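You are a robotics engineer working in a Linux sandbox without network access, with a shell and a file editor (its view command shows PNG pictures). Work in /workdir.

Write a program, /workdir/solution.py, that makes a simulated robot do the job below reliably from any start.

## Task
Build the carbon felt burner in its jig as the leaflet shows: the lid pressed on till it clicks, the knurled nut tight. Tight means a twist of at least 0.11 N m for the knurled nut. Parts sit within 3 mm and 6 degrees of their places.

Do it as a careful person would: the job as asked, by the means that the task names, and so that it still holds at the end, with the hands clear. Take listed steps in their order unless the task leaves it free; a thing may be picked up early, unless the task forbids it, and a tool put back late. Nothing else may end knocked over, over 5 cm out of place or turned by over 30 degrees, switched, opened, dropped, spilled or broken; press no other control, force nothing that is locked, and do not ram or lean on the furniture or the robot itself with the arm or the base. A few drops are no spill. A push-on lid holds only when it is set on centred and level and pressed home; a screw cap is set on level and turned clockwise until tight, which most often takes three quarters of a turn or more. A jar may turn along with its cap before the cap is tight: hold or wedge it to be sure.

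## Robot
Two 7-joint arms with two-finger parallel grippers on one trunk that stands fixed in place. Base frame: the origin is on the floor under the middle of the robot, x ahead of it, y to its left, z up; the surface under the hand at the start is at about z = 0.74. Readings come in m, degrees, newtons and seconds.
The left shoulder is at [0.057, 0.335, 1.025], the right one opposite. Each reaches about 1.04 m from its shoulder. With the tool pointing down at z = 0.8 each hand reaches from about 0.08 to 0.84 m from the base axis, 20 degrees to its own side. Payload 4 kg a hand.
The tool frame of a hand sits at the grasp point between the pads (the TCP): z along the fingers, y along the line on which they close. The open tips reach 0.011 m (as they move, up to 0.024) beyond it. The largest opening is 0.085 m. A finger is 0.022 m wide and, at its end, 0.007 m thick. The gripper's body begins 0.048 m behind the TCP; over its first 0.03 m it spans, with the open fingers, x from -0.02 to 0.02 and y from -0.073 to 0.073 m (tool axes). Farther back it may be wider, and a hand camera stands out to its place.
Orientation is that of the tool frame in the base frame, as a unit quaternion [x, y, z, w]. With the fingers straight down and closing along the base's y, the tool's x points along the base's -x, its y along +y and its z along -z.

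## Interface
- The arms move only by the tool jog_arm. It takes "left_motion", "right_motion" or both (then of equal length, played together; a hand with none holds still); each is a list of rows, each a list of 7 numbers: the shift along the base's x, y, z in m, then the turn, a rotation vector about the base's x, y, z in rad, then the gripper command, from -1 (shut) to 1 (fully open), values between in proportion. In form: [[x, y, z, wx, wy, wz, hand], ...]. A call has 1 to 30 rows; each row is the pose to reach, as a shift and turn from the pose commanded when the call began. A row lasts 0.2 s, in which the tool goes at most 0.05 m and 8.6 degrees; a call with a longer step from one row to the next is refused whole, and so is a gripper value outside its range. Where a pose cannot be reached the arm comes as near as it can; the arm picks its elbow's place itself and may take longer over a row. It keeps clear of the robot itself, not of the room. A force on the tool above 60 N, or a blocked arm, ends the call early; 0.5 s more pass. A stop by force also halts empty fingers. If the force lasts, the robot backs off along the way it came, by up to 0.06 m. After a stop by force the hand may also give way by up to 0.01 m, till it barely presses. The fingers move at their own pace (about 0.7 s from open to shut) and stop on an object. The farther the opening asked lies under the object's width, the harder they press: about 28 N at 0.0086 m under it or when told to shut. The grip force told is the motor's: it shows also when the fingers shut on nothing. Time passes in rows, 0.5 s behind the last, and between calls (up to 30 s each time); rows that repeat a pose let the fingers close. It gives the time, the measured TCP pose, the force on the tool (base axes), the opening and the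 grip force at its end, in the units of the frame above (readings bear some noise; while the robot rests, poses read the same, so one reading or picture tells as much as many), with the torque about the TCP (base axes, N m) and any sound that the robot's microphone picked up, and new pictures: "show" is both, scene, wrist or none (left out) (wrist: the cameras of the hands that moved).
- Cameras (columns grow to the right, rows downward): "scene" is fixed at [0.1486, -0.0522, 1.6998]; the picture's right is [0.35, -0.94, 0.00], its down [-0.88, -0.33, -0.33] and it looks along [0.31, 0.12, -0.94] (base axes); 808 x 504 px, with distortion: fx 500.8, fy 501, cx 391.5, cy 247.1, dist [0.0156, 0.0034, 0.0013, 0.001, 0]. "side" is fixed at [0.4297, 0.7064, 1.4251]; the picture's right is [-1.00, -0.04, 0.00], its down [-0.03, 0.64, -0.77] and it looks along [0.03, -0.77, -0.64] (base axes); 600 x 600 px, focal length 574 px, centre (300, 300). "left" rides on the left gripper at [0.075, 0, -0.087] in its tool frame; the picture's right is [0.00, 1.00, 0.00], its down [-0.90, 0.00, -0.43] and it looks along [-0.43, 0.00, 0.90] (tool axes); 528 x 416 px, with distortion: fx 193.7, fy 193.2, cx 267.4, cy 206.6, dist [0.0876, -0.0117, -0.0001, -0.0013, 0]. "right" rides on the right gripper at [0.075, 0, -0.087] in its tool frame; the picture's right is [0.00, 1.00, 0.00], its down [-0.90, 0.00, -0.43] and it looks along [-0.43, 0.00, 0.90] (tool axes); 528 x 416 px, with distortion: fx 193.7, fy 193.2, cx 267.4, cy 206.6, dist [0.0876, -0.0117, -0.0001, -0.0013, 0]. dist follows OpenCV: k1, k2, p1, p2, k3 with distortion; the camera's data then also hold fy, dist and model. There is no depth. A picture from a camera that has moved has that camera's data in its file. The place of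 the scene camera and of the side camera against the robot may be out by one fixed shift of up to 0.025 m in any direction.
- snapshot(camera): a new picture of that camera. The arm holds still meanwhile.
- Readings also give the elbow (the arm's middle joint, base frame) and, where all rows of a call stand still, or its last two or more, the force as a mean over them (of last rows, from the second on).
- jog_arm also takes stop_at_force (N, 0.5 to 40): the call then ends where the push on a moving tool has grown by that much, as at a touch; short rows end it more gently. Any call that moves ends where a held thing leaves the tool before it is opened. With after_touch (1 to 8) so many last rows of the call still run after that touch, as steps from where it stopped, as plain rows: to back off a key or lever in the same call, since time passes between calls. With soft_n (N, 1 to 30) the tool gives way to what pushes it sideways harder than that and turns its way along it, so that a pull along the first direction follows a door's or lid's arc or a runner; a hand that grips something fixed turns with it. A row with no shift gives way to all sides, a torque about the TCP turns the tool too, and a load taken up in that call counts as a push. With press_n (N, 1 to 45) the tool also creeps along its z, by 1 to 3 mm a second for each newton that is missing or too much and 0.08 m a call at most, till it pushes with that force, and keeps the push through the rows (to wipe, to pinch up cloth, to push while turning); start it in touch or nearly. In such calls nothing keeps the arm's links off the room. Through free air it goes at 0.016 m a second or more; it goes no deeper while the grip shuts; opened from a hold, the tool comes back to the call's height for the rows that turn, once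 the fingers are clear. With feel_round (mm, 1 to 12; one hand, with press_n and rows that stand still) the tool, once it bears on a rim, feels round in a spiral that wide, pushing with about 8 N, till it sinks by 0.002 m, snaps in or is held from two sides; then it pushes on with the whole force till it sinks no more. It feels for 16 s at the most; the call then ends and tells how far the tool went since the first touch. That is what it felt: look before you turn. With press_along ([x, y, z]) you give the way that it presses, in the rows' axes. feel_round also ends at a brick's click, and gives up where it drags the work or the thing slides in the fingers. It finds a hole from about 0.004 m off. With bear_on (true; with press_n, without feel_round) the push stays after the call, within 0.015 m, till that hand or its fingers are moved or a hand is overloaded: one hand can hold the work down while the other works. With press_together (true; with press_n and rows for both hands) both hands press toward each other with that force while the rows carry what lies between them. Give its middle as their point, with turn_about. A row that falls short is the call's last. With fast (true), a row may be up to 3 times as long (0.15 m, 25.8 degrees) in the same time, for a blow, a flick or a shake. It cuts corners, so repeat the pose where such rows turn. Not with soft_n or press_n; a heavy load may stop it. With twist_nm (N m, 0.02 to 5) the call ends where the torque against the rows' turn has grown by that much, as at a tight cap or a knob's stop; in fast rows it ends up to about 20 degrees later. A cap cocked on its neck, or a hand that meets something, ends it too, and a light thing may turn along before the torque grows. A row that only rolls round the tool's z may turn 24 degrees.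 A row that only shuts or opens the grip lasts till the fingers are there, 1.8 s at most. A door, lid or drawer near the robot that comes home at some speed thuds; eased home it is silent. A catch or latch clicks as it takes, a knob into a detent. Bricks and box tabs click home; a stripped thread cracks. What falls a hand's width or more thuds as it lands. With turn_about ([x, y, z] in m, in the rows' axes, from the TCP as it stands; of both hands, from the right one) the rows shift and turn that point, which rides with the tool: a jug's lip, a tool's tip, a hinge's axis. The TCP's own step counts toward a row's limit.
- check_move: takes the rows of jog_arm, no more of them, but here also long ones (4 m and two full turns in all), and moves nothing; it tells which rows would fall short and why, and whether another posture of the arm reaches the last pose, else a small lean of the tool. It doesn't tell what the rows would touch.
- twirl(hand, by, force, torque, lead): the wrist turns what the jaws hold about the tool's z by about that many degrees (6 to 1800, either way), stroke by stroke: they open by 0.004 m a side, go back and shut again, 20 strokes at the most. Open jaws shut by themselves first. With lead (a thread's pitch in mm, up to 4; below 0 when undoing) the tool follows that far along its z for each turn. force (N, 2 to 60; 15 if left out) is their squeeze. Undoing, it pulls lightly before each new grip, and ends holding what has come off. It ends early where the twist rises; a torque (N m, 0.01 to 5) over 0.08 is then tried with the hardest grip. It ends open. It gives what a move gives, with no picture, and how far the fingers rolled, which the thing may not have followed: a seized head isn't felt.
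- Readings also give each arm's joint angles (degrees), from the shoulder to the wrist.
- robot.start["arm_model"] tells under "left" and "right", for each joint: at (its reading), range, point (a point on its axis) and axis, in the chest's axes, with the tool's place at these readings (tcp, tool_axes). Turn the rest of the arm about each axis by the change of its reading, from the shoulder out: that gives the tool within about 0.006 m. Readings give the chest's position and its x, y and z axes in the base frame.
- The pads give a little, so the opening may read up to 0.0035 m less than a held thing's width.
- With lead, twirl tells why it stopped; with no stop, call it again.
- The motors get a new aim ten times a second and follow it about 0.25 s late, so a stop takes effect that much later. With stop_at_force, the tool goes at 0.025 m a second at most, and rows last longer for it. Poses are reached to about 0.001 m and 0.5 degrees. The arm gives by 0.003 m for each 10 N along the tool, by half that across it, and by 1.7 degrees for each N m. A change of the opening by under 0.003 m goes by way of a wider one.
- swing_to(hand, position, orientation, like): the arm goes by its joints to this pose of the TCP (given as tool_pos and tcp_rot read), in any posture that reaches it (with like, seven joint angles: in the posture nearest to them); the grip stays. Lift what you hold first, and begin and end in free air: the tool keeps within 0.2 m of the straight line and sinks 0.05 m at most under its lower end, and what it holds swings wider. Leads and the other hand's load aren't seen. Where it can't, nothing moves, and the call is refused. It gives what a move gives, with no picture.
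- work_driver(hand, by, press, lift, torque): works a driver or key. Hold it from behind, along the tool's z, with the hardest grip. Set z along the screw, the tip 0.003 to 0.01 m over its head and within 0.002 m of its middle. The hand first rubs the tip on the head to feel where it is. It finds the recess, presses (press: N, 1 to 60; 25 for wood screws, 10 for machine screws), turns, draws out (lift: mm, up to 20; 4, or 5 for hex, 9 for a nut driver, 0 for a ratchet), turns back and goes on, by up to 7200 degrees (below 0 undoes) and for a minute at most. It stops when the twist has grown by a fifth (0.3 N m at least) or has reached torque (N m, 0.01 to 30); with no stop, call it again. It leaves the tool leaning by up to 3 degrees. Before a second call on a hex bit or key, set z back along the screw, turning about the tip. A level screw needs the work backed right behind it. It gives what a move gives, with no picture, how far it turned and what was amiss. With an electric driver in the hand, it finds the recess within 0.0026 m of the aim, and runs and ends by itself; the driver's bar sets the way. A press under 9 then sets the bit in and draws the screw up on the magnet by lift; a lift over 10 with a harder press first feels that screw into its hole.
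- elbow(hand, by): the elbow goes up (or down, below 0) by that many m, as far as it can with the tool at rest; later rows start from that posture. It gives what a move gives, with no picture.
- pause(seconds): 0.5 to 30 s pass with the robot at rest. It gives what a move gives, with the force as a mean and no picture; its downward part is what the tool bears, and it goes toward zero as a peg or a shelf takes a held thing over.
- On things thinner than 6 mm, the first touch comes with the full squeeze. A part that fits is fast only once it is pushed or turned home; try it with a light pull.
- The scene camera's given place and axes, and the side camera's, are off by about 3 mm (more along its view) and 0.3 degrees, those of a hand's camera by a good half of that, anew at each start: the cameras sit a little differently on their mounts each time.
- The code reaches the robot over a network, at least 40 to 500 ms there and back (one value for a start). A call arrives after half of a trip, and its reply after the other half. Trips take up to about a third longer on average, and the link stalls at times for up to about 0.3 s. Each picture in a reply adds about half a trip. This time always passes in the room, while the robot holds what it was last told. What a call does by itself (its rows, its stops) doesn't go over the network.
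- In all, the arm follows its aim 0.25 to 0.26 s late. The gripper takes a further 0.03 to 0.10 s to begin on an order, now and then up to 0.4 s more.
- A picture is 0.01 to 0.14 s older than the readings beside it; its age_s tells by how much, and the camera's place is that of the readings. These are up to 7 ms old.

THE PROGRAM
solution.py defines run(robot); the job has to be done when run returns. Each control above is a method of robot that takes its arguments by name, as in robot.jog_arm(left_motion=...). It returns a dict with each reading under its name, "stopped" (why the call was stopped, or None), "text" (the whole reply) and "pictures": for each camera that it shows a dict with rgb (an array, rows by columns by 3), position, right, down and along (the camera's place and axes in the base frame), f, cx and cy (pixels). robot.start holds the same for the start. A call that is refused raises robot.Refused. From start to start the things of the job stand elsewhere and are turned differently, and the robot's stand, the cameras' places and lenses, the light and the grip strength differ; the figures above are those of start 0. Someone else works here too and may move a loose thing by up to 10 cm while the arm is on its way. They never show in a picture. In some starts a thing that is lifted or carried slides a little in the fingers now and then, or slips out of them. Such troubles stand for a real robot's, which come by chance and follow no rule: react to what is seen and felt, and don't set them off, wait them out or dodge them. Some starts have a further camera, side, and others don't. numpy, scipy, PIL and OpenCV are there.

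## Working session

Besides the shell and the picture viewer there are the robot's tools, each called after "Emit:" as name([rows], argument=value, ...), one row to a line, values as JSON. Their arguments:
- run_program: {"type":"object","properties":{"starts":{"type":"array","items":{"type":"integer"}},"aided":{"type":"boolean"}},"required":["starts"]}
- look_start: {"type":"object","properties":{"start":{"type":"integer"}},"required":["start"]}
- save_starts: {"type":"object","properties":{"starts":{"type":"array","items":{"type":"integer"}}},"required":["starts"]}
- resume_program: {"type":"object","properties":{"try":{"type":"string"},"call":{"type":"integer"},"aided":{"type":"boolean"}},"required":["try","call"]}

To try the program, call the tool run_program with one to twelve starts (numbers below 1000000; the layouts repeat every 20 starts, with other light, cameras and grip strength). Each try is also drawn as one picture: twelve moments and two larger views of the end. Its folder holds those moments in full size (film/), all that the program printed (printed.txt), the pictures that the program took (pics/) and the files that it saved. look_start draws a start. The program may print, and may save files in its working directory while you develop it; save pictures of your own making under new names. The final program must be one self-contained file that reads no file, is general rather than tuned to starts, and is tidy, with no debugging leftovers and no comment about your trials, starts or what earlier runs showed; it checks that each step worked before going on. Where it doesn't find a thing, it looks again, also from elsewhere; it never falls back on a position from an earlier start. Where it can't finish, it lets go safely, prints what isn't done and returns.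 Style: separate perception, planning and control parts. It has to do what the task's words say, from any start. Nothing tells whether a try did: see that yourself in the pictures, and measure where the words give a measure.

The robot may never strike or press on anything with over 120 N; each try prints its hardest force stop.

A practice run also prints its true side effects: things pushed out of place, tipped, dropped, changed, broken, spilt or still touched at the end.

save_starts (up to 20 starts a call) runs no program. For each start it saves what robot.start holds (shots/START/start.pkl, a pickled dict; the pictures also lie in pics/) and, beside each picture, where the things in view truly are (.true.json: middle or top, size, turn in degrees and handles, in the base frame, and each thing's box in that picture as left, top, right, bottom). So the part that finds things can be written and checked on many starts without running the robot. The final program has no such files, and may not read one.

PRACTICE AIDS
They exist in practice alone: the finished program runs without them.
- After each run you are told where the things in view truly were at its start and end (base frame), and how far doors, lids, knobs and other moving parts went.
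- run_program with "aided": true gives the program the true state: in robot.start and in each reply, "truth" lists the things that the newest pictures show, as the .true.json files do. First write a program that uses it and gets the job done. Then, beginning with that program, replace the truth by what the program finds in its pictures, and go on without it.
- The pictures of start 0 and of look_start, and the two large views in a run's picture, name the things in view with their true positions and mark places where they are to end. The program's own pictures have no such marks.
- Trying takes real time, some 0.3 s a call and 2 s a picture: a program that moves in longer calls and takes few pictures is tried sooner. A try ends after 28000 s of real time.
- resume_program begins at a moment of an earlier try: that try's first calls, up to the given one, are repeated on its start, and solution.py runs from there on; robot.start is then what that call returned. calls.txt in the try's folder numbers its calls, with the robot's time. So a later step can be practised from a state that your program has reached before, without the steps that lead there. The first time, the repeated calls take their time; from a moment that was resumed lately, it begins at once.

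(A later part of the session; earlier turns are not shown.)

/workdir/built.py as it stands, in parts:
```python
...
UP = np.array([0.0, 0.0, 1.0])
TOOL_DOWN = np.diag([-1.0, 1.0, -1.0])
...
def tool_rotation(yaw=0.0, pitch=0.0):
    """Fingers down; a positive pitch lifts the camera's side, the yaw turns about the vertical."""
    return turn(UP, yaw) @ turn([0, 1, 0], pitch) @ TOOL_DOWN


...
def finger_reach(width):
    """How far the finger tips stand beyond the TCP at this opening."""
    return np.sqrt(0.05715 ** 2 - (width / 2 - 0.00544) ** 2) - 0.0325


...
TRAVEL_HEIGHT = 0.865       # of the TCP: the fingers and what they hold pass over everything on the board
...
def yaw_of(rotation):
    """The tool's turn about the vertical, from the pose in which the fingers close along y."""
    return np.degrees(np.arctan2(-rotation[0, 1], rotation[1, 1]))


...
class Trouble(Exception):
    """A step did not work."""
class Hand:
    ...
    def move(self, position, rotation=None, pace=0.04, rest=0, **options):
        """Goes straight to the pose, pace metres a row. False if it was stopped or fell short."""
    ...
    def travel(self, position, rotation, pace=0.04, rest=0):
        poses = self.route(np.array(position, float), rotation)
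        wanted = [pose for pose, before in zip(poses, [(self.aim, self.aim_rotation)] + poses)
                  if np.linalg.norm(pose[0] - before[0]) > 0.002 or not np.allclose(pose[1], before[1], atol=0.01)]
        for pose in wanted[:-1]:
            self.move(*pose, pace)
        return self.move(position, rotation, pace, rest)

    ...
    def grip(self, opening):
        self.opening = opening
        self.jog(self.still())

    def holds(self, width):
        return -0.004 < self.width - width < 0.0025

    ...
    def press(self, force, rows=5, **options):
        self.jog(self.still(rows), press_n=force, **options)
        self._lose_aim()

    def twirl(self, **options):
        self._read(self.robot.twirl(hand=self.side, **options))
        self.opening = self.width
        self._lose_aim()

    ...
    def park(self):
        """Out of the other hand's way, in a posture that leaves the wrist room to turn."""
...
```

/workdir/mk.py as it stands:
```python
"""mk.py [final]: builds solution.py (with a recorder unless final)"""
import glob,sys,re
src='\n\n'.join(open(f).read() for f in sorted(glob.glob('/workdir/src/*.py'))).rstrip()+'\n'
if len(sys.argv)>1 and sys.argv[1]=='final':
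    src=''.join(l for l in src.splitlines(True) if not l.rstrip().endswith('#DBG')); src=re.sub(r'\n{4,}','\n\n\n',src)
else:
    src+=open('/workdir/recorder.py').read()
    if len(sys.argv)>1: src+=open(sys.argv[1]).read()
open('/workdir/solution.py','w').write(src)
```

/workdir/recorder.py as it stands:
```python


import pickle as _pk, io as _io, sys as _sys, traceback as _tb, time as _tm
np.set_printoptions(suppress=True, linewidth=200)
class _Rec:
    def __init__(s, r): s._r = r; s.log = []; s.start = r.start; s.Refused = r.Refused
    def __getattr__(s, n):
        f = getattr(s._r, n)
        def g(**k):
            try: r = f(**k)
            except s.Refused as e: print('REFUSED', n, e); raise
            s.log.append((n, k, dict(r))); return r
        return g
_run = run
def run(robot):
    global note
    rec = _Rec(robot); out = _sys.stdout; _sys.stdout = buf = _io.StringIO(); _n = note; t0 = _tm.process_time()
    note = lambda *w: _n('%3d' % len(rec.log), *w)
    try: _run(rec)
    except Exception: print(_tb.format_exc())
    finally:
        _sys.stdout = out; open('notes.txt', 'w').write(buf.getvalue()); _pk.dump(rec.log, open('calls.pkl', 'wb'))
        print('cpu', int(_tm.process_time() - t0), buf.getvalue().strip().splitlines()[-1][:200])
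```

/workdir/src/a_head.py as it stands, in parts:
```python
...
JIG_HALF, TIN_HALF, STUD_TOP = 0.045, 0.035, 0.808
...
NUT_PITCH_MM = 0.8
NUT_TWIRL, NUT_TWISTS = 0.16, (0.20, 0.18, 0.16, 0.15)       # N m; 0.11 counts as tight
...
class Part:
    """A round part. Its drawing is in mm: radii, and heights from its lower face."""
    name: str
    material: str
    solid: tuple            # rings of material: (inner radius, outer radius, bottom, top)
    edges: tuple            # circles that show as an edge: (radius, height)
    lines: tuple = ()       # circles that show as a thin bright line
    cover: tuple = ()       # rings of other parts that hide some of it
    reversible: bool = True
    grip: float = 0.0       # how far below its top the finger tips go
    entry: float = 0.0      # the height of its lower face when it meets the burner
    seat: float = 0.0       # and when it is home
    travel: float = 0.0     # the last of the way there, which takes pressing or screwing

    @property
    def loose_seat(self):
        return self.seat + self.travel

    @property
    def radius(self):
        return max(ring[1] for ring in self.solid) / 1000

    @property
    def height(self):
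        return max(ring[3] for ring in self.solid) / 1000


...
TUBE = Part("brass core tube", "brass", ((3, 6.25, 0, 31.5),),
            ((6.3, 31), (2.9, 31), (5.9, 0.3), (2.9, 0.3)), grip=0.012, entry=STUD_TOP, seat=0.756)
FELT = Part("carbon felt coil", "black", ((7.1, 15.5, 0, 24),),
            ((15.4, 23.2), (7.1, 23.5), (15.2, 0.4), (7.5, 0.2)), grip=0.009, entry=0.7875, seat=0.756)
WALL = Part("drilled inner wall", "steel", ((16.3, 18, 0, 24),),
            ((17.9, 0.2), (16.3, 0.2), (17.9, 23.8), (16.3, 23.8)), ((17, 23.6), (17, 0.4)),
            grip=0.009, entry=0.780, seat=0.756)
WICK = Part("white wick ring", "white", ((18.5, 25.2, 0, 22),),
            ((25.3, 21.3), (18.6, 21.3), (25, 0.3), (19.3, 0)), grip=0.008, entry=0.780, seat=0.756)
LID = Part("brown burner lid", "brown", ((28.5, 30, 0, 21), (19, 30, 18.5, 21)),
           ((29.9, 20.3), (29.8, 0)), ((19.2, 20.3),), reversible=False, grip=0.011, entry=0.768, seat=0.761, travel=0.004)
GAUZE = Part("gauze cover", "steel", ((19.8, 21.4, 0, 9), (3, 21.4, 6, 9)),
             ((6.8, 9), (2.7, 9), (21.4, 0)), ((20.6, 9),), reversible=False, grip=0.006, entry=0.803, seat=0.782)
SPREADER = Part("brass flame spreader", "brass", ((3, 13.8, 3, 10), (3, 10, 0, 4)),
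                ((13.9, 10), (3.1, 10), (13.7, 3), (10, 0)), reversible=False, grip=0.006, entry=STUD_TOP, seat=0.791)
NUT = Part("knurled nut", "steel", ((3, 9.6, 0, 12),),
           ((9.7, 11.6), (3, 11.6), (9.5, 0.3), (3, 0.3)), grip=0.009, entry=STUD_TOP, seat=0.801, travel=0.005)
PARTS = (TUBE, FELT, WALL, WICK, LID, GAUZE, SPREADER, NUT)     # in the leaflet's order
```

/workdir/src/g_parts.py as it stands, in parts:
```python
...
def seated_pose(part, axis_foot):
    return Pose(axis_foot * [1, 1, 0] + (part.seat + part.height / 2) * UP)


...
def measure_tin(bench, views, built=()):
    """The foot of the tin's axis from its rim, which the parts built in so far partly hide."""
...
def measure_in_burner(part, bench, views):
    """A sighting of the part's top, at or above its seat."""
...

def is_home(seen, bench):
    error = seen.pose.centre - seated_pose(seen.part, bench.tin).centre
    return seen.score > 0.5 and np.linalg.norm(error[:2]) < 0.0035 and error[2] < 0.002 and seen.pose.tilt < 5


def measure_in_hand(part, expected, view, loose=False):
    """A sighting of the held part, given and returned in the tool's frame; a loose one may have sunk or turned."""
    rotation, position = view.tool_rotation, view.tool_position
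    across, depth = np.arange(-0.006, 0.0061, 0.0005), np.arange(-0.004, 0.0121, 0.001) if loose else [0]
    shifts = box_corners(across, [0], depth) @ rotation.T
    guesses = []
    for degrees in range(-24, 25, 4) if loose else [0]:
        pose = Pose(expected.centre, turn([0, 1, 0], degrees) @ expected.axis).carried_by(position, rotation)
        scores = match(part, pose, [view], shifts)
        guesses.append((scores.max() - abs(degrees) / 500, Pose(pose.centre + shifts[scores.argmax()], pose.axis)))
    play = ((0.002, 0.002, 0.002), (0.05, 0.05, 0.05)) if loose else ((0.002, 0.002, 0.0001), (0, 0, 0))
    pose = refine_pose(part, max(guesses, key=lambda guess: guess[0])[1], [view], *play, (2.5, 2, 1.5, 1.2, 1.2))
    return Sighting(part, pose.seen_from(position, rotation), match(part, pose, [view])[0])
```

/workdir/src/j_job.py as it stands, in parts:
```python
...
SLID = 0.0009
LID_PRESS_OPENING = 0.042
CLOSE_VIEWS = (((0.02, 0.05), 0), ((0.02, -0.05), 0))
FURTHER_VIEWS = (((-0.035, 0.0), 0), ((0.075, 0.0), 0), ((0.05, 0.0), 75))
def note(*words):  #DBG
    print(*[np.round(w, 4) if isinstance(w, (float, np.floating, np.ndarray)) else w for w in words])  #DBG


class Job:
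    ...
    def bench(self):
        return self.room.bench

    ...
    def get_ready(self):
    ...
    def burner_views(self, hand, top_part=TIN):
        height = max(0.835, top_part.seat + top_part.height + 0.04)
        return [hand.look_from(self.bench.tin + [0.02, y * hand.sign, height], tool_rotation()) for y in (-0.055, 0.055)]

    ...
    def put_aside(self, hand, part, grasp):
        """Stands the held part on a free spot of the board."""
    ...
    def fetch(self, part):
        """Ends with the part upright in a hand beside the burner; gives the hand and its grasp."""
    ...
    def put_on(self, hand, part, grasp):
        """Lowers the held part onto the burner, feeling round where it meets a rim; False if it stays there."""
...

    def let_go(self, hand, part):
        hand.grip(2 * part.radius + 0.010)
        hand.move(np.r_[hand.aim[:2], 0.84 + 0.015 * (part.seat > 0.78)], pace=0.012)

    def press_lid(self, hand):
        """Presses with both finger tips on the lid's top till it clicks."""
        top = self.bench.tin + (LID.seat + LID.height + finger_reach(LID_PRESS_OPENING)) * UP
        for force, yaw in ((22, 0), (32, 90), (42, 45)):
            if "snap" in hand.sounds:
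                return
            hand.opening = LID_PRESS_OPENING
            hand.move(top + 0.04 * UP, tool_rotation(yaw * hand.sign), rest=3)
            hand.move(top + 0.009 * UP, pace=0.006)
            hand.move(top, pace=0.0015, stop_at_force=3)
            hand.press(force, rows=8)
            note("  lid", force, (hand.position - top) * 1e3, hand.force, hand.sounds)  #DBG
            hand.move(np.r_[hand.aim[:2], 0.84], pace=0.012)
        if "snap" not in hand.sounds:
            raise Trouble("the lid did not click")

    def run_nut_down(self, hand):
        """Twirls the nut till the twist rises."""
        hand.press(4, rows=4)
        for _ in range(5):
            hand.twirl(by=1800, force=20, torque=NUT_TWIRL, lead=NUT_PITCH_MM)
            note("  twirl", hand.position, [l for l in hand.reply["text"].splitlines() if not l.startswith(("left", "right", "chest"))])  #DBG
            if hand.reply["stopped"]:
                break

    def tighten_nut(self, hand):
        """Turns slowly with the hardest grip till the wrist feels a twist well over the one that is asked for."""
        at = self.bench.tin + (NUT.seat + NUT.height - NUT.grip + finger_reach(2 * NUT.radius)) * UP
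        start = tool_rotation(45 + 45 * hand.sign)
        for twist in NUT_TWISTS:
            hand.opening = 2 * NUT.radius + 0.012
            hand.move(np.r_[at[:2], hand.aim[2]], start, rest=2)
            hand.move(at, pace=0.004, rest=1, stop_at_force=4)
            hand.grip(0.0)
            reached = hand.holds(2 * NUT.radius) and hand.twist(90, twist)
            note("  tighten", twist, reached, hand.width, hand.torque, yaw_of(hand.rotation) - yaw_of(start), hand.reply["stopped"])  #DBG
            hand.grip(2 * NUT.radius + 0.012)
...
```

```bash
cd /workdir && python3 - <<'E'
p='/workdir/src/j_job.py'; s=open(p).read()
a=s.index("    def let_go(self, hand, part):")
new='''    def let_go(self, hand, part):
        hand.grip(2 * part.radius + 0.010)
        hand.move(np.r_[hand.aim[:2], 0.84 + 0.015 * (part.seat > 0.78)], pace=0.012)

    def press_top(self, hand, part, force, yaw=0):
        """Presses on the part's top with both finger tips; gives how far that stays above its place."""
        top = self.bench.tin + (part.seat + part.height + finger_reach(part.press_opening)) * UP
        clear = top + (max(part.entry - part.seat, STUD_TOP - part.seat - part.height) + 0.008) * UP
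        hand.move(np.r_[hand.aim[:2], max(clear[2], hand.aim[2])], pace=0.012)
        hand.opening = part.press_opening
        hand.move(clear, tool_rotation(yaw * hand.sign), rest=4)
        if hand.move(top + 0.004 * UP, pace=0.003, stop_at_force=3):
            hand.move(top - 0.005 * UP, pace=0.001, stop_at_force=3)
        note("  touch", (hand.position - top) * 1e3, hand.force)  #DBG
        if hand.reply["stopped"] and (hand.position[2] > top[2] + HOME_PLAY or part is LID):
            hand.press(force, rows=8)
            note("  press", force, (hand.position - top) * 1e3, hand.force, hand.sounds)  #DBG
        rise = hand.position[2] - top[2]
        hand.move(np.r_[hand.aim[:2], clear[2]], pace=0.012)
        return rise

    def press_home(self, hand, part):
        """How far the part stays above its place; the lid is pressed till it clicks."""
        if part is not LID:
            return self.press_top(hand, part, 6)
        for force, yaw in ((22, 0), (32, 90), (42, 45)):
            rise = self.press_top(hand, part, force, yaw)
            if "snap" in hand.sounds or abs(rise) > 0.003:
                return rise
        raise Trouble("the lid did not click")

    def run_nut_down(self, hand):
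        """Twirls the nut till the twist rises."""
        hand.press(4, rows=4)
        for _ in range(5):
            hand.twirl(by=1800, force=20, torque=NUT_TWIRL, lead=NUT_PITCH_MM)
            note("  twirl", hand.position, [l for l in hand.reply["text"].splitlines() if not l.startswith(("left", "right", "chest"))])  #DBG
            if hand.reply["stopped"]:
                break

    def tighten_nut(self, hand):
        """Turns slowly with the hardest grip till the wrist feels a twist well over the one that is asked for."""
        at = self.bench.tin + (NUT.seat + NUT.height - NUT.grip + finger_reach(2 * NUT.radius)) * UP
        start = tool_rotation(45 + 45 * hand.sign)
        for twist in NUT_TWISTS:
            hand.opening = 2 * NUT.radius + 0.012
            hand.move(np.r_[at[:2], hand.aim[2]], start, rest=3)
            hand.move(at, pace=0.004, rest=1, stop_at_force=4)
            hand.grip(0.0)
            reached = hand.holds(2 * NUT.radius) and hand.twist(90, twist)
            note("  tighten", twist, reached, hand.width, hand.torque, yaw_of(hand.rotation) - yaw_of(start), hand.reply["stopped"])  #DBG
            hand.grip(2 * NUT.radius + 0.012)
            if reached:
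                return self.let_go(hand, NUT)
        raise Trouble("the knurled nut is not tight")

    def build_in(self, part):
        for _ in range(5):
            hand, grasp = self.fetch(part)
            hand.sounds.clear()
            if not self.put_on(hand, part, grasp) and hand.holds(grasp.width):
                note("  STUCK")  #DBG
                self.put_aside(hand, part, grasp)
                continue
            if part is NUT:
                self.run_nut_down(hand)
            self.let_go(hand, part)
            self.room.loose.pop(part, None)
            if part is NUT:
                hand.park()
                hand.travel(self.bench.tin + TRAVEL_HEIGHT * UP, TOOL_DOWN)
            rise = self.press_home(hand, part)
            if part is NUT and abs(rise) < HOME_PLAY:
                self.tighten_nut(hand)
            views = self.burner_views(hand, part)
            seen = measure_in_burner(part, self.bench, views)
            note("  SEATED", part.name, round(rise * 1e3, 1), (seen.pose.centre - seated_pose(part, self.bench.tin).centre) * 1e3, round(seen.pose.tilt, 1), round(seen.score, 2), "tin", self.bench.tin, "t", hand.reply["time"])  #DBG
            if abs(rise) < HOME_PLAY:
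                self.room.built.append(part)
                if part.seat < LID.seat:
                    self.bench.tin = measure_tin(self.bench, views, self.room.built)
                return
            raise Trouble("not home")  #DBG
        raise Trouble(f"the {part.name} would not go home")

    def build(self):
        self.get_ready()
        for part in PARTS:
            self.build_in(part)
        for hand in self.hands.values():
            hand.park()


def run(robot):
    Job(robot).build()
'''
s=s[:a]+new
s=s.replace("LID_PRESS_OPENING = 0.042\n","HOME_PLAY = 0.0022\n")
open(p,'w').write(s)
p='/workdir/src/a_head.py'; s=open(p).read()
s=s.replace('''    entry: float = 0.0 ''','''    press_opening: float = 0.0      # at which the finger tips meet its top alone
    entry: float = 0.0 ''')
for g,o in (("grip=0.012, entry=STUD_TOP",.008),("grip=0.009, entry=0.7875",.018),("grip=0.009, entry=0.780",.031),("grip=0.008, entry=0.780",.042),("grip=0.011, entry=0.768",.042),("grip=0.006, entry=0.803",.028),("grip=0.006, entry=STUD_TOP",.012),("grip=0.009, entry=STUD_TOP",.008)):
    assert g in s; s=s.replace(g,g.replace(", entry",", press_opening=%.3f, entry"%o))
open(p,'w').write(s)
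p='/workdir/src/g_parts.py'; s=open(p).read()
a=s.index("def is_home"); b=s.index("def measure_in_hand"); s=s[:a]+s[b:]; open(p,'w').write(s)
E
python3 mk.py && python3 -c "import solution"
```

```text
(no output)
```

Emit:
run_program(starts=[0,1,9,10], aided=true)

```text
start 0: the program ran to its end; ended at 879 s after 467 calls; force stops 0; side effects: none; picture: runs/014_start0/film.png
truly, at the start (base frame, m): brass core tube middle [0.488, 0.154, 0.768], turned 41.0 degrees; carbon felt coil middle [0.326, 0.175, 0.764], turned 50.0 degrees; drilled inner wall middle [0.44, 0.116, 0.764], turned 150.0 degrees; white wick ring middle [0.543, 0.227, 0.758], turned -2.0 degrees; gauze cover middle [0.347, -0.107, 0.756], turned -115.0 degrees; brass flame spreader middle [0.586, 0.044, 0.749], turned -20.0 degrees; brown burner lid middle [0.593, -0.023, 0.758], turned -10.0 degrees; knurled nut middle [0.585, -0.125, 0.75], turned 106.0 degrees; burner tin middle [0.475, 0.0, 0.78], turned -90.0 degrees; felt burner project board middle [0.445, 0.0, 0.752], turned -90.0 degrees; felt burner leaflet middle [0.793, 0.076, 0.873], turned -105.0 degrees; red lead middle [0.584, 0.46, 0.743]; red plug middle [0.702, 0.43, 0.746], turned -90.0 degrees
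truly, at the end (base frame, m): brass core tube middle [0.476, 0.001, 0.772], turned 42.0 degrees; carbon felt coil middle [0.476, 0.0, 0.768], turned 39.0 degrees; drilled inner wall middle [0.476, 0.0, 0.768], turned 91.0 degrees; white wick ring middle [0.476, 0.001, 0.767], turned -3.0 degrees; gauze cover middle [0.475, 0.0, 0.787], turned -116.0 degrees; brass flame spreader middle [0.411, -0.017, 0.757], turned -117.0 degrees; brown burner lid middle [0.475, 0.001, 0.771], turned 1.0 degrees; knurled nut middle [0.585, -0.125, 0.75], turned 107.0 degrees; burner tin middle [0.475, 0.001, 0.78], turned -90.0 degrees; felt burner project board middle [0.445, 0.0, 0.752], turned -90.0 degrees; felt burner leaflet middle [0.793, 0.076, 0.873], turned -105.0 degrees; red lead middle [0.584, 0.46, 0.743]; red plug middle [0.702, 0.43, 0.746], turned -90.0 degrees
cpu 75 <run_path>.Trouble: not home

start 1: the program ran to its end; ended at 1300 s after 920 calls; force stops 0; side effects: none; picture: runs/014_start1/film.png
truly, at the start (base frame, m): brass core tube middle [0.39, -0.065, 0.768], turned -31.0 degrees; carbon felt coil middle [0.604, 0.18, 0.752], turned 104.0 degrees; drilled inner wall middle [0.345, 0.054, 0.752], turned 86.0 degrees; white wick ring middle [0.637, 0.037, 0.759], turned 103.0 degrees; gauze cover middle [0.458, 0.168, 0.753], turned -41.0 degrees; brass flame spreader middle [0.588, -0.133, 0.757], turned -40.0 degrees; brown burner lid middle [0.41, -0.134, 0.762], turned -157.0 degrees; knurled nut middle [0.641, -0.066, 0.75], turned 98.0 degrees; burner tin middle [0.525, -0.05, 0.78], turned -90.0 degrees; felt burner project board middle [0.495, -0.05, 0.752], turned -90.0 degrees; felt burner leaflet middle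 [0.834, -0.047, 0.873], turned -82.0 degrees
truly, at the end (base frame, m): brass core tube middle [0.526, -0.05, 0.772], turned -31.0 degrees; carbon felt coil middle [0.525, -0.05, 0.768], turned 109.0 degrees; drilled inner wall middle [0.526, -0.05, 0.768], turned 86.0 degrees; white wick ring middle [0.526, -0.05, 0.767], turned 101.0 degrees; gauze cover middle [0.525, -0.05, 0.787], turned -136.0 degrees; brass flame spreader middle [0.526, -0.05, 0.796], turned -39.0 degrees; brown burner lid middle [0.525, -0.05, 0.771], turned -157.0 degrees; knurled nut middle [0.46, -0.156, 0.762], turned 90.0 degrees; felt burner project board middle [0.495, -0.05, 0.752], turned -90.0 degrees; burner tin middle [0.525, -0.05, 0.78], turned -90.0 degrees; felt burner leaflet middle [0.834, -0.047, 0.873], turned -82.0 degrees; red lead middle [0.634, 0.41, 0.743]
cpu 203 <run_path>.Trouble: the knurled nut could not be picked up

start 9: the program ran to its end; ended at 1060 s after 512 calls; force stops 0; side effects: none; picture: runs/014_start9/film.png
truly, at the start (base frame, m): brass core tube middle [0.544, -0.111, 0.746], turned -90.0 degrees; carbon felt coil middle [0.407, -0.138, 0.764], turned -173.0 degrees; drilled inner wall middle [0.243, -0.052, 0.752], turned -97.0 degrees; white wick ring middle [0.515, -0.213, 0.763], turned 24.0 degrees; gauze cover middle [0.433, -0.353, 0.744], turned -53.0 degrees; brass flame spreader middle [0.522, -0.033, 0.757], turned -32.0 degrees; brown burner lid middle [0.459, 0.139, 0.762], turned 179.0 degrees; knurled nut middle [0.293, 0.059, 0.758], turned 60.0 degrees; burner tin middle [0.425, -0.05, 0.78], turned -90.0 degrees; felt burner project board middle [0.395, -0.05, 0.752], turned -90.0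 degrees; felt burner leaflet middle [0.687, -0.111, 0.873], turned -90.0 degrees; red lead middle [0.534, 0.41, 0.743]; red plug middle [0.652, 0.38, 0.746], turned -90.0 degrees; red plug middle [0.652, 0.44, 0.746], turned -90.0 degrees
truly, at the end (base frame, m): brass core tube middle [0.426, -0.05, 0.772], turned 9.0 degrees; carbon felt coil middle [0.426, -0.051, 0.768], turned -123.0 degrees; drilled inner wall middle [0.426, -0.05, 0.768], turned -96.0 degrees; white wick ring middle [0.425, -0.05, 0.767], turned 28.0 degrees; gauze cover middle [0.426, -0.05, 0.787], turned -53.0 degrees; brass flame spreader middle [0.426, -0.05, 0.796], turned -35.0 degrees; brown burner lid middle [0.425, -0.05, 0.771], turned 180.0 degrees; knurled nut middle [0.425, -0.05, 0.807], turned 40.0 degrees; red lead middle [0.534, 0.41, 0.743]; grey lead middle [0.534, 0.55, 0.742]; red plug middle [0.652, 0.38, 0.746], turned -90.0 degrees; red plug middle [0.652, 0.44, 0.746], turned -90.0 degrees
cpu 67 509   SEATED knurled nut -0.1 [ 0.3375  0.1718 -0.1316] 0.2 1.28 tin [ 0.4245 -0.0502  0.    ] t 1052.4

start 10: the program ran to its end; ended at 981 s after 420 calls; force stops 0; side effects: none; picture: runs/014_start10/film.png
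truly, at the start (base frame, m): brass core tube middle [0.506, -0.051, 0.768], turned -75.0 degrees; carbon felt coil middle [0.481, 0.017, 0.764], turned 12.0 degrees; drilled inner wall middle [0.537, 0.199, 0.764], turned 16.0 degrees; white wick ring middle [0.516, 0.096, 0.763], turned 31.0 degrees; gauze cover middle [0.522, -0.152, 0.756], turned -158.0 degrees; brass flame spreader middle [0.491, -0.265, 0.745], turned -82.0 degrees; brown burner lid middle [0.401, -0.034, 0.759], turned 44.0 degrees; knurled nut middle [0.702, -0.197, 0.746], turned -63.0 degrees; burner tin middle [0.575, 0.0, 0.78], turned -90.0 degrees; felt burner project board middle [0.545, 0.0, 0.752], turned -90.0 degrees; red lead middle [0.684, 0.46, 0.743]; red plug middle [0.802, 0.43, 0.746], turned -90.0 degrees
truly, at the end (base frame, m): brass core tube middle [0.574, 0.0, 0.772], turned -88.0 degrees; carbon felt coil middle [0.575, 0.0, 0.768], turned 13.0 degrees; drilled inner wall middle [0.575, -0.001, 0.768], turned 16.0 degrees; white wick ring middle [0.575, 0.0, 0.767], turned 20.0 degrees; gauze cover middle [0.574, 0.0, 0.787], turned 131.0 degrees; brass flame spreader middle [0.575, 0.0, 0.796], turned -67.0 degrees; brown burner lid middle [0.575, 0.0, 0.771], turned 53.0 degrees; knurled nut middle [0.574, -0.001, 0.807], turned 147.0 degrees; burner tin middle [0.575, 0.0, 0.78], turned -90.0 degrees; felt burner project board middle [0.545, 0.0, 0.752], turned -90.0 degrees; felt burner leaflet middle [0.893, 0.054, 0.873], turned -86.0 degrees
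cpu 46 <run_path>.Trouble: the knurled nut is not tight
```

```bash
cd /workdir; cat > n.sh <<'E'
#!/bin/bash
# n.sh run [pattern]: compact notes
sed -e 's/  */ /g' -e 's/\(\.[0-9][0-9][0-9]\)[0-9]\b/\1/g' -e 's/stopped in row/row/' -e 's/; the commanded pose.*//' runs/$1/notes.txt | grep -E "${2:-.}" | cut -c1-${3:-190}
E
chmod +x n.sh; ./n.sh 014_start0 | grep -v -E "entry|closed" | sed -n '1,200p'
```

```text
 14 left offset [ 0.744 0.163 -0.171] mount [ 0.022 -0.457 -0.044]
 38 right offset [-0.586 0.219 -0.932] mount [ 0.244 0.530 -2.097 ]
 54 tin [0.475 0.000 0. ] board [ 0.444 -0.000 0. ] 0.106 leaflet (array([0.70017037, 0.1032941 , 0.74 ]), array([ 0.96592583, -0.25881905, 0. ]))
 54 survey brown burner lid [ 0.594 -0.023 0.756] 16 1.33
 54 survey carbon felt coil [0.326 0.175 0.763] 0 1.38
 54 survey white wick ring [0.542 0.226 0.758 ] 18 1.28
 54 survey brass core tube [0.488 0.153 0.767] 0 1.33
 54 survey gauze cover [ 0.347 -0.106 0.756] 0 1.21
 54 survey drilled inner wall [0.440 0.115 0.763] 0 1.22
 54 survey brass flame spreader [0.586 0.043 0.747] 29 1.23
 54 survey knurled nut [ 0.580 -0.122 0.753] 62 1.05
 64 close brass core tube [0.487 0.154 0.767] [-0. 0. 1.] 1.41
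 65 grasp left yaw 0 tilt 0 cost 0.0 held [0. 0. 0.028] [ 0. 0. -1.] asked 1
 75 LOST 0.003 [0.487 0.153 0.864]
 94 search white wick ring [0.542 0.226 0.757] 18 1.34
 94 search carbon felt coil [0.325 0.174 0.763] 0 1.39
 94 search brown burner lid [ 0.592 -0.023 0.757] 16 1.21
 94 search gauze cover [ 0.347 -0.107 0.756] 0 1.25
 94 search drilled inner wall [0.439 0.115 0.763] 0 1.19
 94 search brass core tube [0.486 0.156 0.767] 0 1.29
 94 search brass flame spreader [0.585 0.043 0.747] 31 0.91
 94 search knurled nut [ 0.583 -0.125 0.750] 52 0.86
104 close brass core tube [0.486 0.157 0.767] [-0. 0. 1.] 1.4
105 grasp left yaw 0 tilt 0 cost 0.0 held [0. 0. 0.028] [ 0. 0. -1.] asked 1
116 in hand [ 0.263 -0. 28.249] [ 0.787 -0.176 28.254] 1.2 [ 0.757 -0.147 28.257] 1.12 free [-4.313 -0.144 35.692] [-0.016 -0.000 -0.999] 1.07 0.013
120 down [-0.232 0.006 0.193] [ 0. -0.1 0.9] True
126 touch [ 0.039 0.068 -0.531] [-0.6 0. -0.3]
134 SEATED brass core tube -0.5 [ 0.275 0.133 -0.046] 0.1 0.84 tin [0.475 0.000 0. ] t 289.3
142 close carbon felt coil [0.325 0.175 0.763] [-0. -0. 1.] 1.42
143 grasp left yaw 0 tilt 0 cost 0.0 held [0. 0. 0.026] [ 0. 0. -1.] asked 1
154 in hand [ 0.083 0. 27.399] [ 0.277 0.012 27.402] 1.25 [ 0.162 -0.064 27.405] 1.05 free [-2.297 0.002 30.778] [ 0.027 -0.008 -0.999] 1.06 0.030
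157 down [ 0.119 -0.105 -0.304] [-0.3 0.3 -0.3] True
163 touch [-0.560 0.120 -0.039 ] [-0.2 0.3 0.8]
172 SEATED carbon felt coil -0.0 [ 1.248 -0.463 2.290] 4.8 0.87 tin [0.475 0.000 0. ] t 354.3
180 close drilled inner wall [0.440 0.116 0.769] [-0.999 -0.021 0. ] 0.14
187 search gauze cover [ 0.346 -0.106 0.756] 0 1.28
187 search white wick ring [0.542 0.226 0.757] 18 1.25
187 search brown burner lid [ 0.593 -0.023 0.756] 15 1.2
187 search knurled nut [ 0.671 -0.112 0.749] 78 1.29
187 search drilled inner wall [0.514 0.076 0.763] 0 1.12
187 search brass flame spreader [0.589 0.043 0.745] 0 1.0
194 close drilled inner wall [0.515 0.077 0.763] [0. 0. 1.] 1.25
195 grasp left yaw 59 tilt 0 cost 0.01 held [0. 0. 0.026] [ 0. -0. -1.] asked 1
206 in hand [-0.114 0. 26.300] [ 0.060 -0.049 26.303] 1.0 [ 0.066 -0.070 26.295] 0.91 free [-2.077 -0.080 29.568] [ 0.024 0.001 -0.999] 0.9 0.036
209 down [ 0.455 -0.209 0.100] [ 0.3 0.6 -0.2] True
215 touch [ 0.618 -0.049 -0.557] [-0.2 -0.3 0.4]
224 SEATED drilled inner wall -0.6 [ 1.205 -0.303 -0.154] 0.0 1.07 tin [0.475 0. 0. ] t 450.0
232 close white wick ring [0.542 0.227 0.757] [0.002 0.312 0.949] 1.39
244 close white wick ring [0.542 0.227 0.757] [0.001 0.311 0.950] 1.38
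245 grasp left yaw 0 tilt 18 cost 0.69 held [0. 0. 0.024] [ 0. 0. -1.] asked 1
257 set down at [ 0.260 -0.366 -0.425] [-0.7 0.5 1. ] 0.050
267 close white wick ring [0.460 0.134 0.762] [-0. 0. 1.] 1.41
268 grasp left yaw 0 tilt 0 cost 0.22 held [0. 0. 0.024] [ 0. 0. -1.] asked 1
279 in hand [ 0.305 0. 23.599] [ 0.758 -0.052 23.621] 1.04 [ 0.723 -0.152 23.638] 1.07 free [-1.881 -0.164 27.034] [ 0.038 0.001 -0.999] 1.07 0.050
282 down [ 0.709 0.314 -0.030] [-0.9 -0.1 1.3] True
288 touch [-0.05 -0.383 -0.391 ] [-0.7 0.7 2.1]
297 SEATED white wick ring -0.4 [ 0.590 0.609 -0.397] 0.2 1.38 tin [0.475 0.000 0. ] t 576.0
307 close brown burner lid [ 0.593 -0.022 0.757] [0.293 0.009 0.956] 1.36
319 close brown burner lid [ 0.593 -0.022 0.757] [0.280 0.027 0.959] 1.37
320 grasp right yaw -9 tilt 16 cost 0.38 held [0. 0. 0.020] [ 0. 0. -1.] asked 1
332 set down at [ 0.259 -0.567 0.996] [-0.3 0.7 1. ] 0.060
342 close brown burner lid [ 0.462 -0.135 0.761] [-0. 0. 1.] 1.43
343 grasp right yaw 0 tilt 0 cost 0.21 held [0. 0. 0.018] [ 0. 0. -1.] asked 1
354 in hand [-0.049 0. 18.7 ] [ 0.253 0.318 18.714] 1.38 [ 0.389 0.334 18.723] 1.34 free [ 0.239 0.328 18.891] [-0.009 -0.000 -1. ] 1.34 0.060
357 down [-0.004 0.258 -3.119] [0.5 0.2 2.7] False
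363 touch [ 0.217 -0.467 0.809 ] [0. 0.3 1.7]
364 press 22 [ 0.717 0.532 -0.991 ] [-2.6 -3.6 20.1] {'snap'}
373 SEATED brown burner lid -1.0 [ 0.623 0.773 -0.986] 0.1 1.3 tin [0.475 0.000 0. ] t 706.6
381 close gauze cover [ 0.347 -0.106 0.755] [-0. 0. 1.] 1.18
382 grasp right yaw 0 tilt 0 cost 2.06 held [0. 0. 0.020] [ 0. 0. -1.] asked 1
393 in hand [-0.188 0. 20.999] [ 0.196 0.296 20.996] 1.0 [ 0.262 0.340 20.989] 0.98 free [ 1.062 0.342 19.818] [-0.008 0.002 -1. ] 0.96 0.043
396 down [-0.412 0.251 0.306] [ 0.9 -0.1 -0.3] True
402 touch [-0.382 0.332 -0.005] [-0.1 0.7 0.7]
411 SEATED gauze cover -0.0 [ 0.098 0.149 -0.138] 0.1 0.98 tin [0.475 0.000 0. ] t 768.3
421 close brass flame spreader [0.585 0.043 0.747] [ 0.504 -0.014 0.863] 1.25
433 close brass flame spreader [0.588 0.044 0.745] [ 0. -0. 1.] 1.22
434 grasp left yaw 0 tilt 0 cost 2.1 held [0. 0. 0.023] [ 0. 0. -1.] asked 1
445 in hand [ 0.482 0. 23.097] [-1.895 0.164 23.098] 0.82 [-1.269 0.054 23.097] 0.86 free [-7.325 0.015 32.901] [-0.433 0.026 -0.900] 1.2 0.027
448 down [ 0.100 -0.158 14.702] [0.7 0.7 0.4] True
449 felt [-7.699 -4.858 7.302] [-0.4 0.3 1.2] row 5 (left hand): it sank and bears again, or is held from two sides
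450 down [-6.799 -5.258 7.302] [0.3 0.7 0.5] True
451 felt [-9.399 -8.558 -4.397] [-0.4 -0.3 0.5] row 5 (left hand): it sank and bears again, or is held from two sides
452 centred [-5.399 -5.858 0.202] [-7.9 -4. 7.1]
458 touch [ 0.617 0.132 -5.247] [-0.2 1.1 0.1]
467 SEATED brass flame spreader -5.2 [ 0.047 -0.052 3.570] 0.8 0.29 tin [0.475 0.000 0. ] t 878.5
Traceback (most recent call last):
 File "solution.py", line 1591, in run
 try: _run(rec)
 ~~~~^^^^^
 File "solution.py", line 1572, in run
 Job(robot).build()
 ~~~~~~~~~~~~~~~~^^
 File "solution.py", line 1566, in build
 self.build_in(part)
 ~~~~~~~~~~~~~^^^^^^
 File "solution.py", line 1560, in build_in
 raise Trouble("not home") #DBG
 ^^^^^^^^^^^^^^^^^^^^^^^^^
<run_path>.Trouble: not home
```

```bash
cd /workdir && ./n.sh 014_start1 | grep -v -E "entry|closed|touch|File|~|\^" | cut -c1-150 | head -120
```

```text
 14 left offset [-0.246 -0.643 -0.123] mount [ 0.955 -0.279 -3.998]
 38 right offset [ 0.563 0.555 -0.673] mount [ 1.025 1.834 -2.574]
 54 tin [ 0.524 -0.050 0. ] board [ 0.494 -0.049 0. ] -0.123 leaflet (array([ 0.73903727, -0.06660935, 0.74 ]), array([0.99254615, 0.12186934, 0. ]))
 54 survey brown burner lid [ 0.409 -0.134 0.761] 0 1.5
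 54 survey brass flame spreader [ 0.587 -0.132 0.756] 0 1.42
 54 survey white wick ring [0.636 0.037 0.758] 21 1.28
 54 survey carbon felt coil [0.604 0.179 0.751] 0 1.32
 54 survey brass core tube [ 0.389 -0.064 0.767] 0 1.38
 54 survey drilled inner wall [0.344 0.054 0.751] 0 1.16
 54 survey gauze cover [0.457 0.167 0.753] 23 0.97
 54 survey knurled nut [ 0.644 -0.065 0.749] 62 1.06
 62 close brass core tube [ 0.389 -0.065 0.767] [-0. 0. 1.] 1.39
 63 grasp right yaw 0 tilt 0 cost 0.0 held [0. 0. 0.028] [ 0. 0. -1.] asked 1
 74 in hand [ 0.345 -0. 27.65 ] [ 0.681 0.222 27.652] 1.24 [ 0.714 0.336 27.654] 1.15 free [-5.021 0.036 34.087 ] [ 0.076 0.008 -0.997] 1.15 0.012
 78 down [ 0.682 -0.157 -0.103] [ 0.5 -0.2 0.6] True
 92 SEATED brass core tube -0.6 [ 1.199 -0.528 -0.877] 0.1 0.84 tin [ 0.524 -0.050 0. ] t 166.6
102 close carbon felt coil [0.604 0.180 0.751] [-0. 0. 1.] 1.39
103 grasp left yaw 0 tilt 0 cost 0.5 held [0. 0. 0.026] [ 0. 0. -1.] asked 1
114 in hand [-0.083 -0. 27.499] [ 0.564 -0.168 27.505] 1.37 [ 0.577 -0.198 27.512] 1.11 free [-0.718 -0.243 29.382] [ 0.005 0.008 -1. ] 1.11 0.030
117 down [ 0.223 0.324 -0.209] [-0.6 -0.7 4.2] False
132 SEATED carbon felt coil -0.1 [1.511 0.962 2.157 ] 6.8 0.85 tin [ 0.525 -0.050 0. ] t 225.9
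140 close drilled inner wall [0.344 0.054 0.752 ] [0. 0. 1.] 1.26
141 grasp left yaw 0 tilt 0 cost 0.23 held [0. 0. 0.026] [ 0. 0. -1.] asked 1
152 in hand [ 0.884 0. 25.197] [ 0.337 -0.170 25.203] 1.13 [ 0.656 -0.141 25.199] 0.85 free [ 2.276 -0.117 22.607] [-0.005 0.004 -1. ] 0.76 0.035
155 down [0.561 1.088 0.098] [-0.6 0.4 0.2] True
170 SEATED drilled inner wall -0.6 [ 0.065 1.400 -0.029] 0.0 1.01 tin [ 0.525 -0.050 0. ] t 278.3
178 close white wick ring [0.636 0.037 0.758] [0.374 0.000 0.927] 1.36
190 close white wick ring [0.636 0.037 0.758] [0.378 0.001 0.925] 1.36
282 grasp left yaw 0 tilt 7 cost 0.13 held [0.012 0. 0.022] [-0.5 0. -0.866] asked 1
293 set down at [ 0.166 0.055 -0.094 ] [ 0. -0.1 0.8] 0.049
303 close white wick ring [0.509 0.085 0.762] [-0. 0. 1.] 1.42
304 grasp left yaw 0 tilt 0 cost 0.22 held [0. 0. 0.024] [ 0. 0. -1.] asked 1
315 in hand [-0.325 0. 25.5 ] [-0.044 -0.121 25.523] 1.09 [-0.065 -0.174 25.537 ] 1.05 free [-0.481 -0.158 26.193] [ 0.002 -0.004 -1. ] 1.06 0.049
318 down [ 0.696 0.125 22.269] [0.1 0.6 0.1] True
319 felt [-0.503 0.225 -0.030] [-0.1 0.4 0.6] row 5 (left hand): it sank and bears again, or is held from two sides
320 centred [ 0.396 0.525 -0.230] [-0.1 0.4 0.7]
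335 SEATED white wick ring -0.5 [ 0.006 0.705 -0.792] 0.2 1.39 tin [ 0.525 -0.050 0. ] t 407.9
345 close brown burner lid [ 0.410 -0.134 0.762 ] [ 0. -0. 1.] 1.46
346 grasp right yaw 0 tilt 0 cost 0.21 held [0. 0. 0.018] [ 0. 0. -1.] asked 1
357 in hand [ 0.715 0. 18.403 ] [ 0.824 -0.059 18.404] 1.36 [ 1.062 -0.050 18.404] 1.36 free [ 0.676 -0.068 19.231] [ 0.033 0.002 -0.999] 1.38 0.059
360 down [ 0.360 -0.593 -2.904] [0. 2.1 2. ] False
367 press 22 [ 0.704 1.461 -1.491 ] [-4.3 -0.4 19.8] {'snap'}
376 SEATED brown burner lid -1.5 [ 0.595 -0.104 -0.456] 0.1 1.31 tin [ 0.524 -0.050 0. ] t 463.8
386 close gauze cover [0.457 0.167 0.752] [-0.007 -0.391 -0.920] 0.99
398 close gauze cover [0.458 0.167 0.753] [0.057 0.452 0.889] 0.99
399 grasp left yaw 90 tilt 27 cost 2.51 held [0. 0. 0.020] [ 0. -0. -1.] asked 1
411 set down at [ 0.281 -0.144 1.123] [0.4 0.3 0.2] 0.043
421 close gauze cover [0.513 0.115 0.756] [0. 0. 1.] 1.29
422 grasp left yaw 0 tilt 0 cost 2.06 held [0. 0. 0.020] [-0. 0. -1.] asked 1
433 in hand [-0.788 0. 20.606 ] [-0.432 -0.118 20.609] 0.9 [-0.453 -0.121 20.611] 0.72 free [-1.989 -0.096 22.773] [ 0.022 -0.007 -0.999] 0.76 0.043
436 down [-0.252 -0.258 0.489] [-0.1 0.4 -0.1] True
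451 SEATED gauze cover 0.1 [ 0.206 -0.000 -0.010] 0.1 0.88 tin [ 0.524 -0.050 0. ] t 563.1
461 close brass flame spreader [ 0.587 -0.132 0.756] [-0. -0. 1.] 1.39
462 grasp right yaw 0 tilt 0 cost 2.0 held [0. 0. 0.023] [ 0. 0. -1.] asked 1
473 in hand [-0.088 -0. 22.199] [ 0.208 0.017 22.199] 1.33 [ 0.447 -0.076 22.204] 1.23 free [-5.096 0.036 29.331] [ 0.010 0.008 -0.999] 1.24 0.026
476 down [0.676 0.031 0.298] [0.9 0.9 0. ] True
491 SEATED brass flame spreader 0.1 [ 1.07 0.160 -0.233] 0.1 1.29 tin [ 0.524 -0.050 0. ] t 618.7
499 close knurled nut [ 0.643 -0.066 0.749] [0.934 0.045 0.353] 0.95
511 close knurled nut [ 0.640 -0.066 0.749] [0.989 0.147 0. ] 1.0
512 grasp right yaw 8 tilt 0 cost 0.31 held [0.006 0. 0.023] [-1. -0. -0.] asked 1
524 set down at [-0.738 -0.054 -4.116] [-0.8 0. -0.8] 0.010
534 close knurled nut [ 0.454 -0.144 0.761] [-1. 0.007 0. ] 0.15
541 search knurled nut [ 0.647 -0.069 0.752] 44 0.78
548 close knurled nut [ 0.641 -0.069 0.749] [0.987 0.158 0. ] 0.94
560 close knurled nut [ 0.641 -0.068 0.748] [-0.985 -0.168 0. ] 1.01
561 grasp right yaw 9 tilt 0 cost 0.29 held [0.006 0. 0.023] [ 1. 0. -0.] asked 1
573 set down at [0.061 0.145 0.283] [ 0.1 0.7 -0.3] 0.019
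583 close knurled nut [ 0.460 -0.154 0.761] [ 1. -0.001 0. ] 1.01
595 close knurled nut [ 0.460 -0.154 0.760] [-0.999 -0.010 0. ] 1.01
596 grasp right yaw 0 tilt 0 cost 0.29 held [-0.006 0. 0.023] [1. 0. 0.] asked 1
608 set down at [-1.138 0.045 0.483] [0.8 0.2 0.4] 0.019
618 close knurled nut [ 0.460 -0.154 0.761] [1. 0.004 0. ] 1.0
630 close knurled nut [ 0.460 -0.154 0.761] [0.999 0.011 0. ] 1.01
631 grasp right yaw 0 tilt 0 cost 0.29 held [-0.006 0. 0.023] [-1. -0. 0.] asked 1
641 set down at [ 0.361 -0.754 10.683] [-0.7 -0.3 0.7] 0.009
651 close knurled nut [ 0.459 -0.150 0.761] [ 1. -0.009 0. ] 1.0
663 close knurled nut [ 0.459 -0.150 0.761] [-0.999 -0.011 0. ] 1.02
664 grasp right yaw 0 tilt 0 cost 0.29 held [-0.006 0. 0.023] [ 1. -0. -0.] asked 1
676 set down at [ 0.161 -0.854 0.283] [-0.4 -0.1 -0.1] 0.019
686 close knurled nut [ 0.461 -0.155 0.761] [ 1. -0.003 0. ] 1.0
698 close knurled nut [ 0.461 -0.155 0.761] [ 1. -0.002 0. ] 1.03
699 grasp right yaw 0 tilt 0 cost 0.29 held [0.006 0. 0.023] [-1. 0. -0.] asked 1
710 set down at [ 1.161 -0.154 -0.116] [ 0.3 -0.3 -0.1] 0.019
720 close knurled nut [ 0.460 -0.154 0.761] [ 0.999 -0.023 0. ] 0.98
732 close knurled nut [ 0.460 -0.154 0.761 ] [ 0.999 -0.030 0. ] 1.0
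733 grasp right yaw -1 tilt 0 cost 0.29 held [-0.006 0. 0.023] [-1. 0. 0.] asked 1
745 set down at [-0.138 -0.554 -0.716] [0. 0.4 0.9] 0.02
755 close knurled nut [ 0.459 -0.154 0.761] [ 0.999 -0.030 0. ] 0.99
767 close knurled nut [ 0.459 -0.155 0.761 ] [-0.999 0.015 0. ] 1.0
768 grasp right yaw 0 tilt 0 cost 0.29 held [-0.006 0. 0.023] [ 1. -0. 0.] asked 1
780 set down at [ 0.361 0.345 -1.516] [ 0.3 -0.6 -0.1] 0.02
790 close knurled nut [ 0.460 -0.153 0.761] [ 0.999 -0.015 0. ] 0.99
802 close knurled nut [ 0.460 -0.153 0.761] [ 0.999 -0.021 0. ] 1.01
803 grasp right yaw -1 tilt 0 cost 0.29 held [-0.006 0. 0.023] [-1. 0. 0.] asked 1
814 set down at [-0.438 0.845 8.083] [-0.5 0.6 0.7] 0.010
824 close knurled nut [ 0.460 -0.153 0.761] [ 0.999 -0.039 0. ] 0.99
836 close knurled nut [ 0.460 -0.153 0.761] [ 0.999 -0.023 0. ] 1.02
837 grasp right yaw -1 tilt 0 cost 0.29 held [0.006 0. 0.023] [-1. 0. -0.] asked 1
849 set down at [ 0.161 0.345 -1.016] [ 0.6 0. -0.2] 0.019
859 close knurled nut [ 0.460 -0.154 0.761] [0.999 0.028 0. ] 0.99
871 close knurled nut [ 0.461 -0.154 0.761] [-0.999 -0.014 0. ] 1.01
872 grasp right yaw 0 tilt 0 cost 0.29 held [-0.006 0. 0.023] [ 1. 0. -0.] asked 1
883 set down at [-0.038 0.245 8.283] [-1. 0.5 0.7] 0.010
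893 close knurled nut [ 0.462 -0.154 0.761] [ 1. -0.000 0. ] 0.99
905 close knurled nut [ 0.462 -0.154 0.760] [ 1. -0.000 0. ] 1.03
906 grasp right yaw 0 tilt 0 cost 0.29 held [-0.006 0. 0.023] [-1. 0. 0.] asked 1
918 set down at [ 0.161 -0.654 -0.816] [ 1.2 -0.1 2.1] 0.020
Traceback (most recent call last):
<run_path>.Trouble: the knurled nut could not be picked up
```

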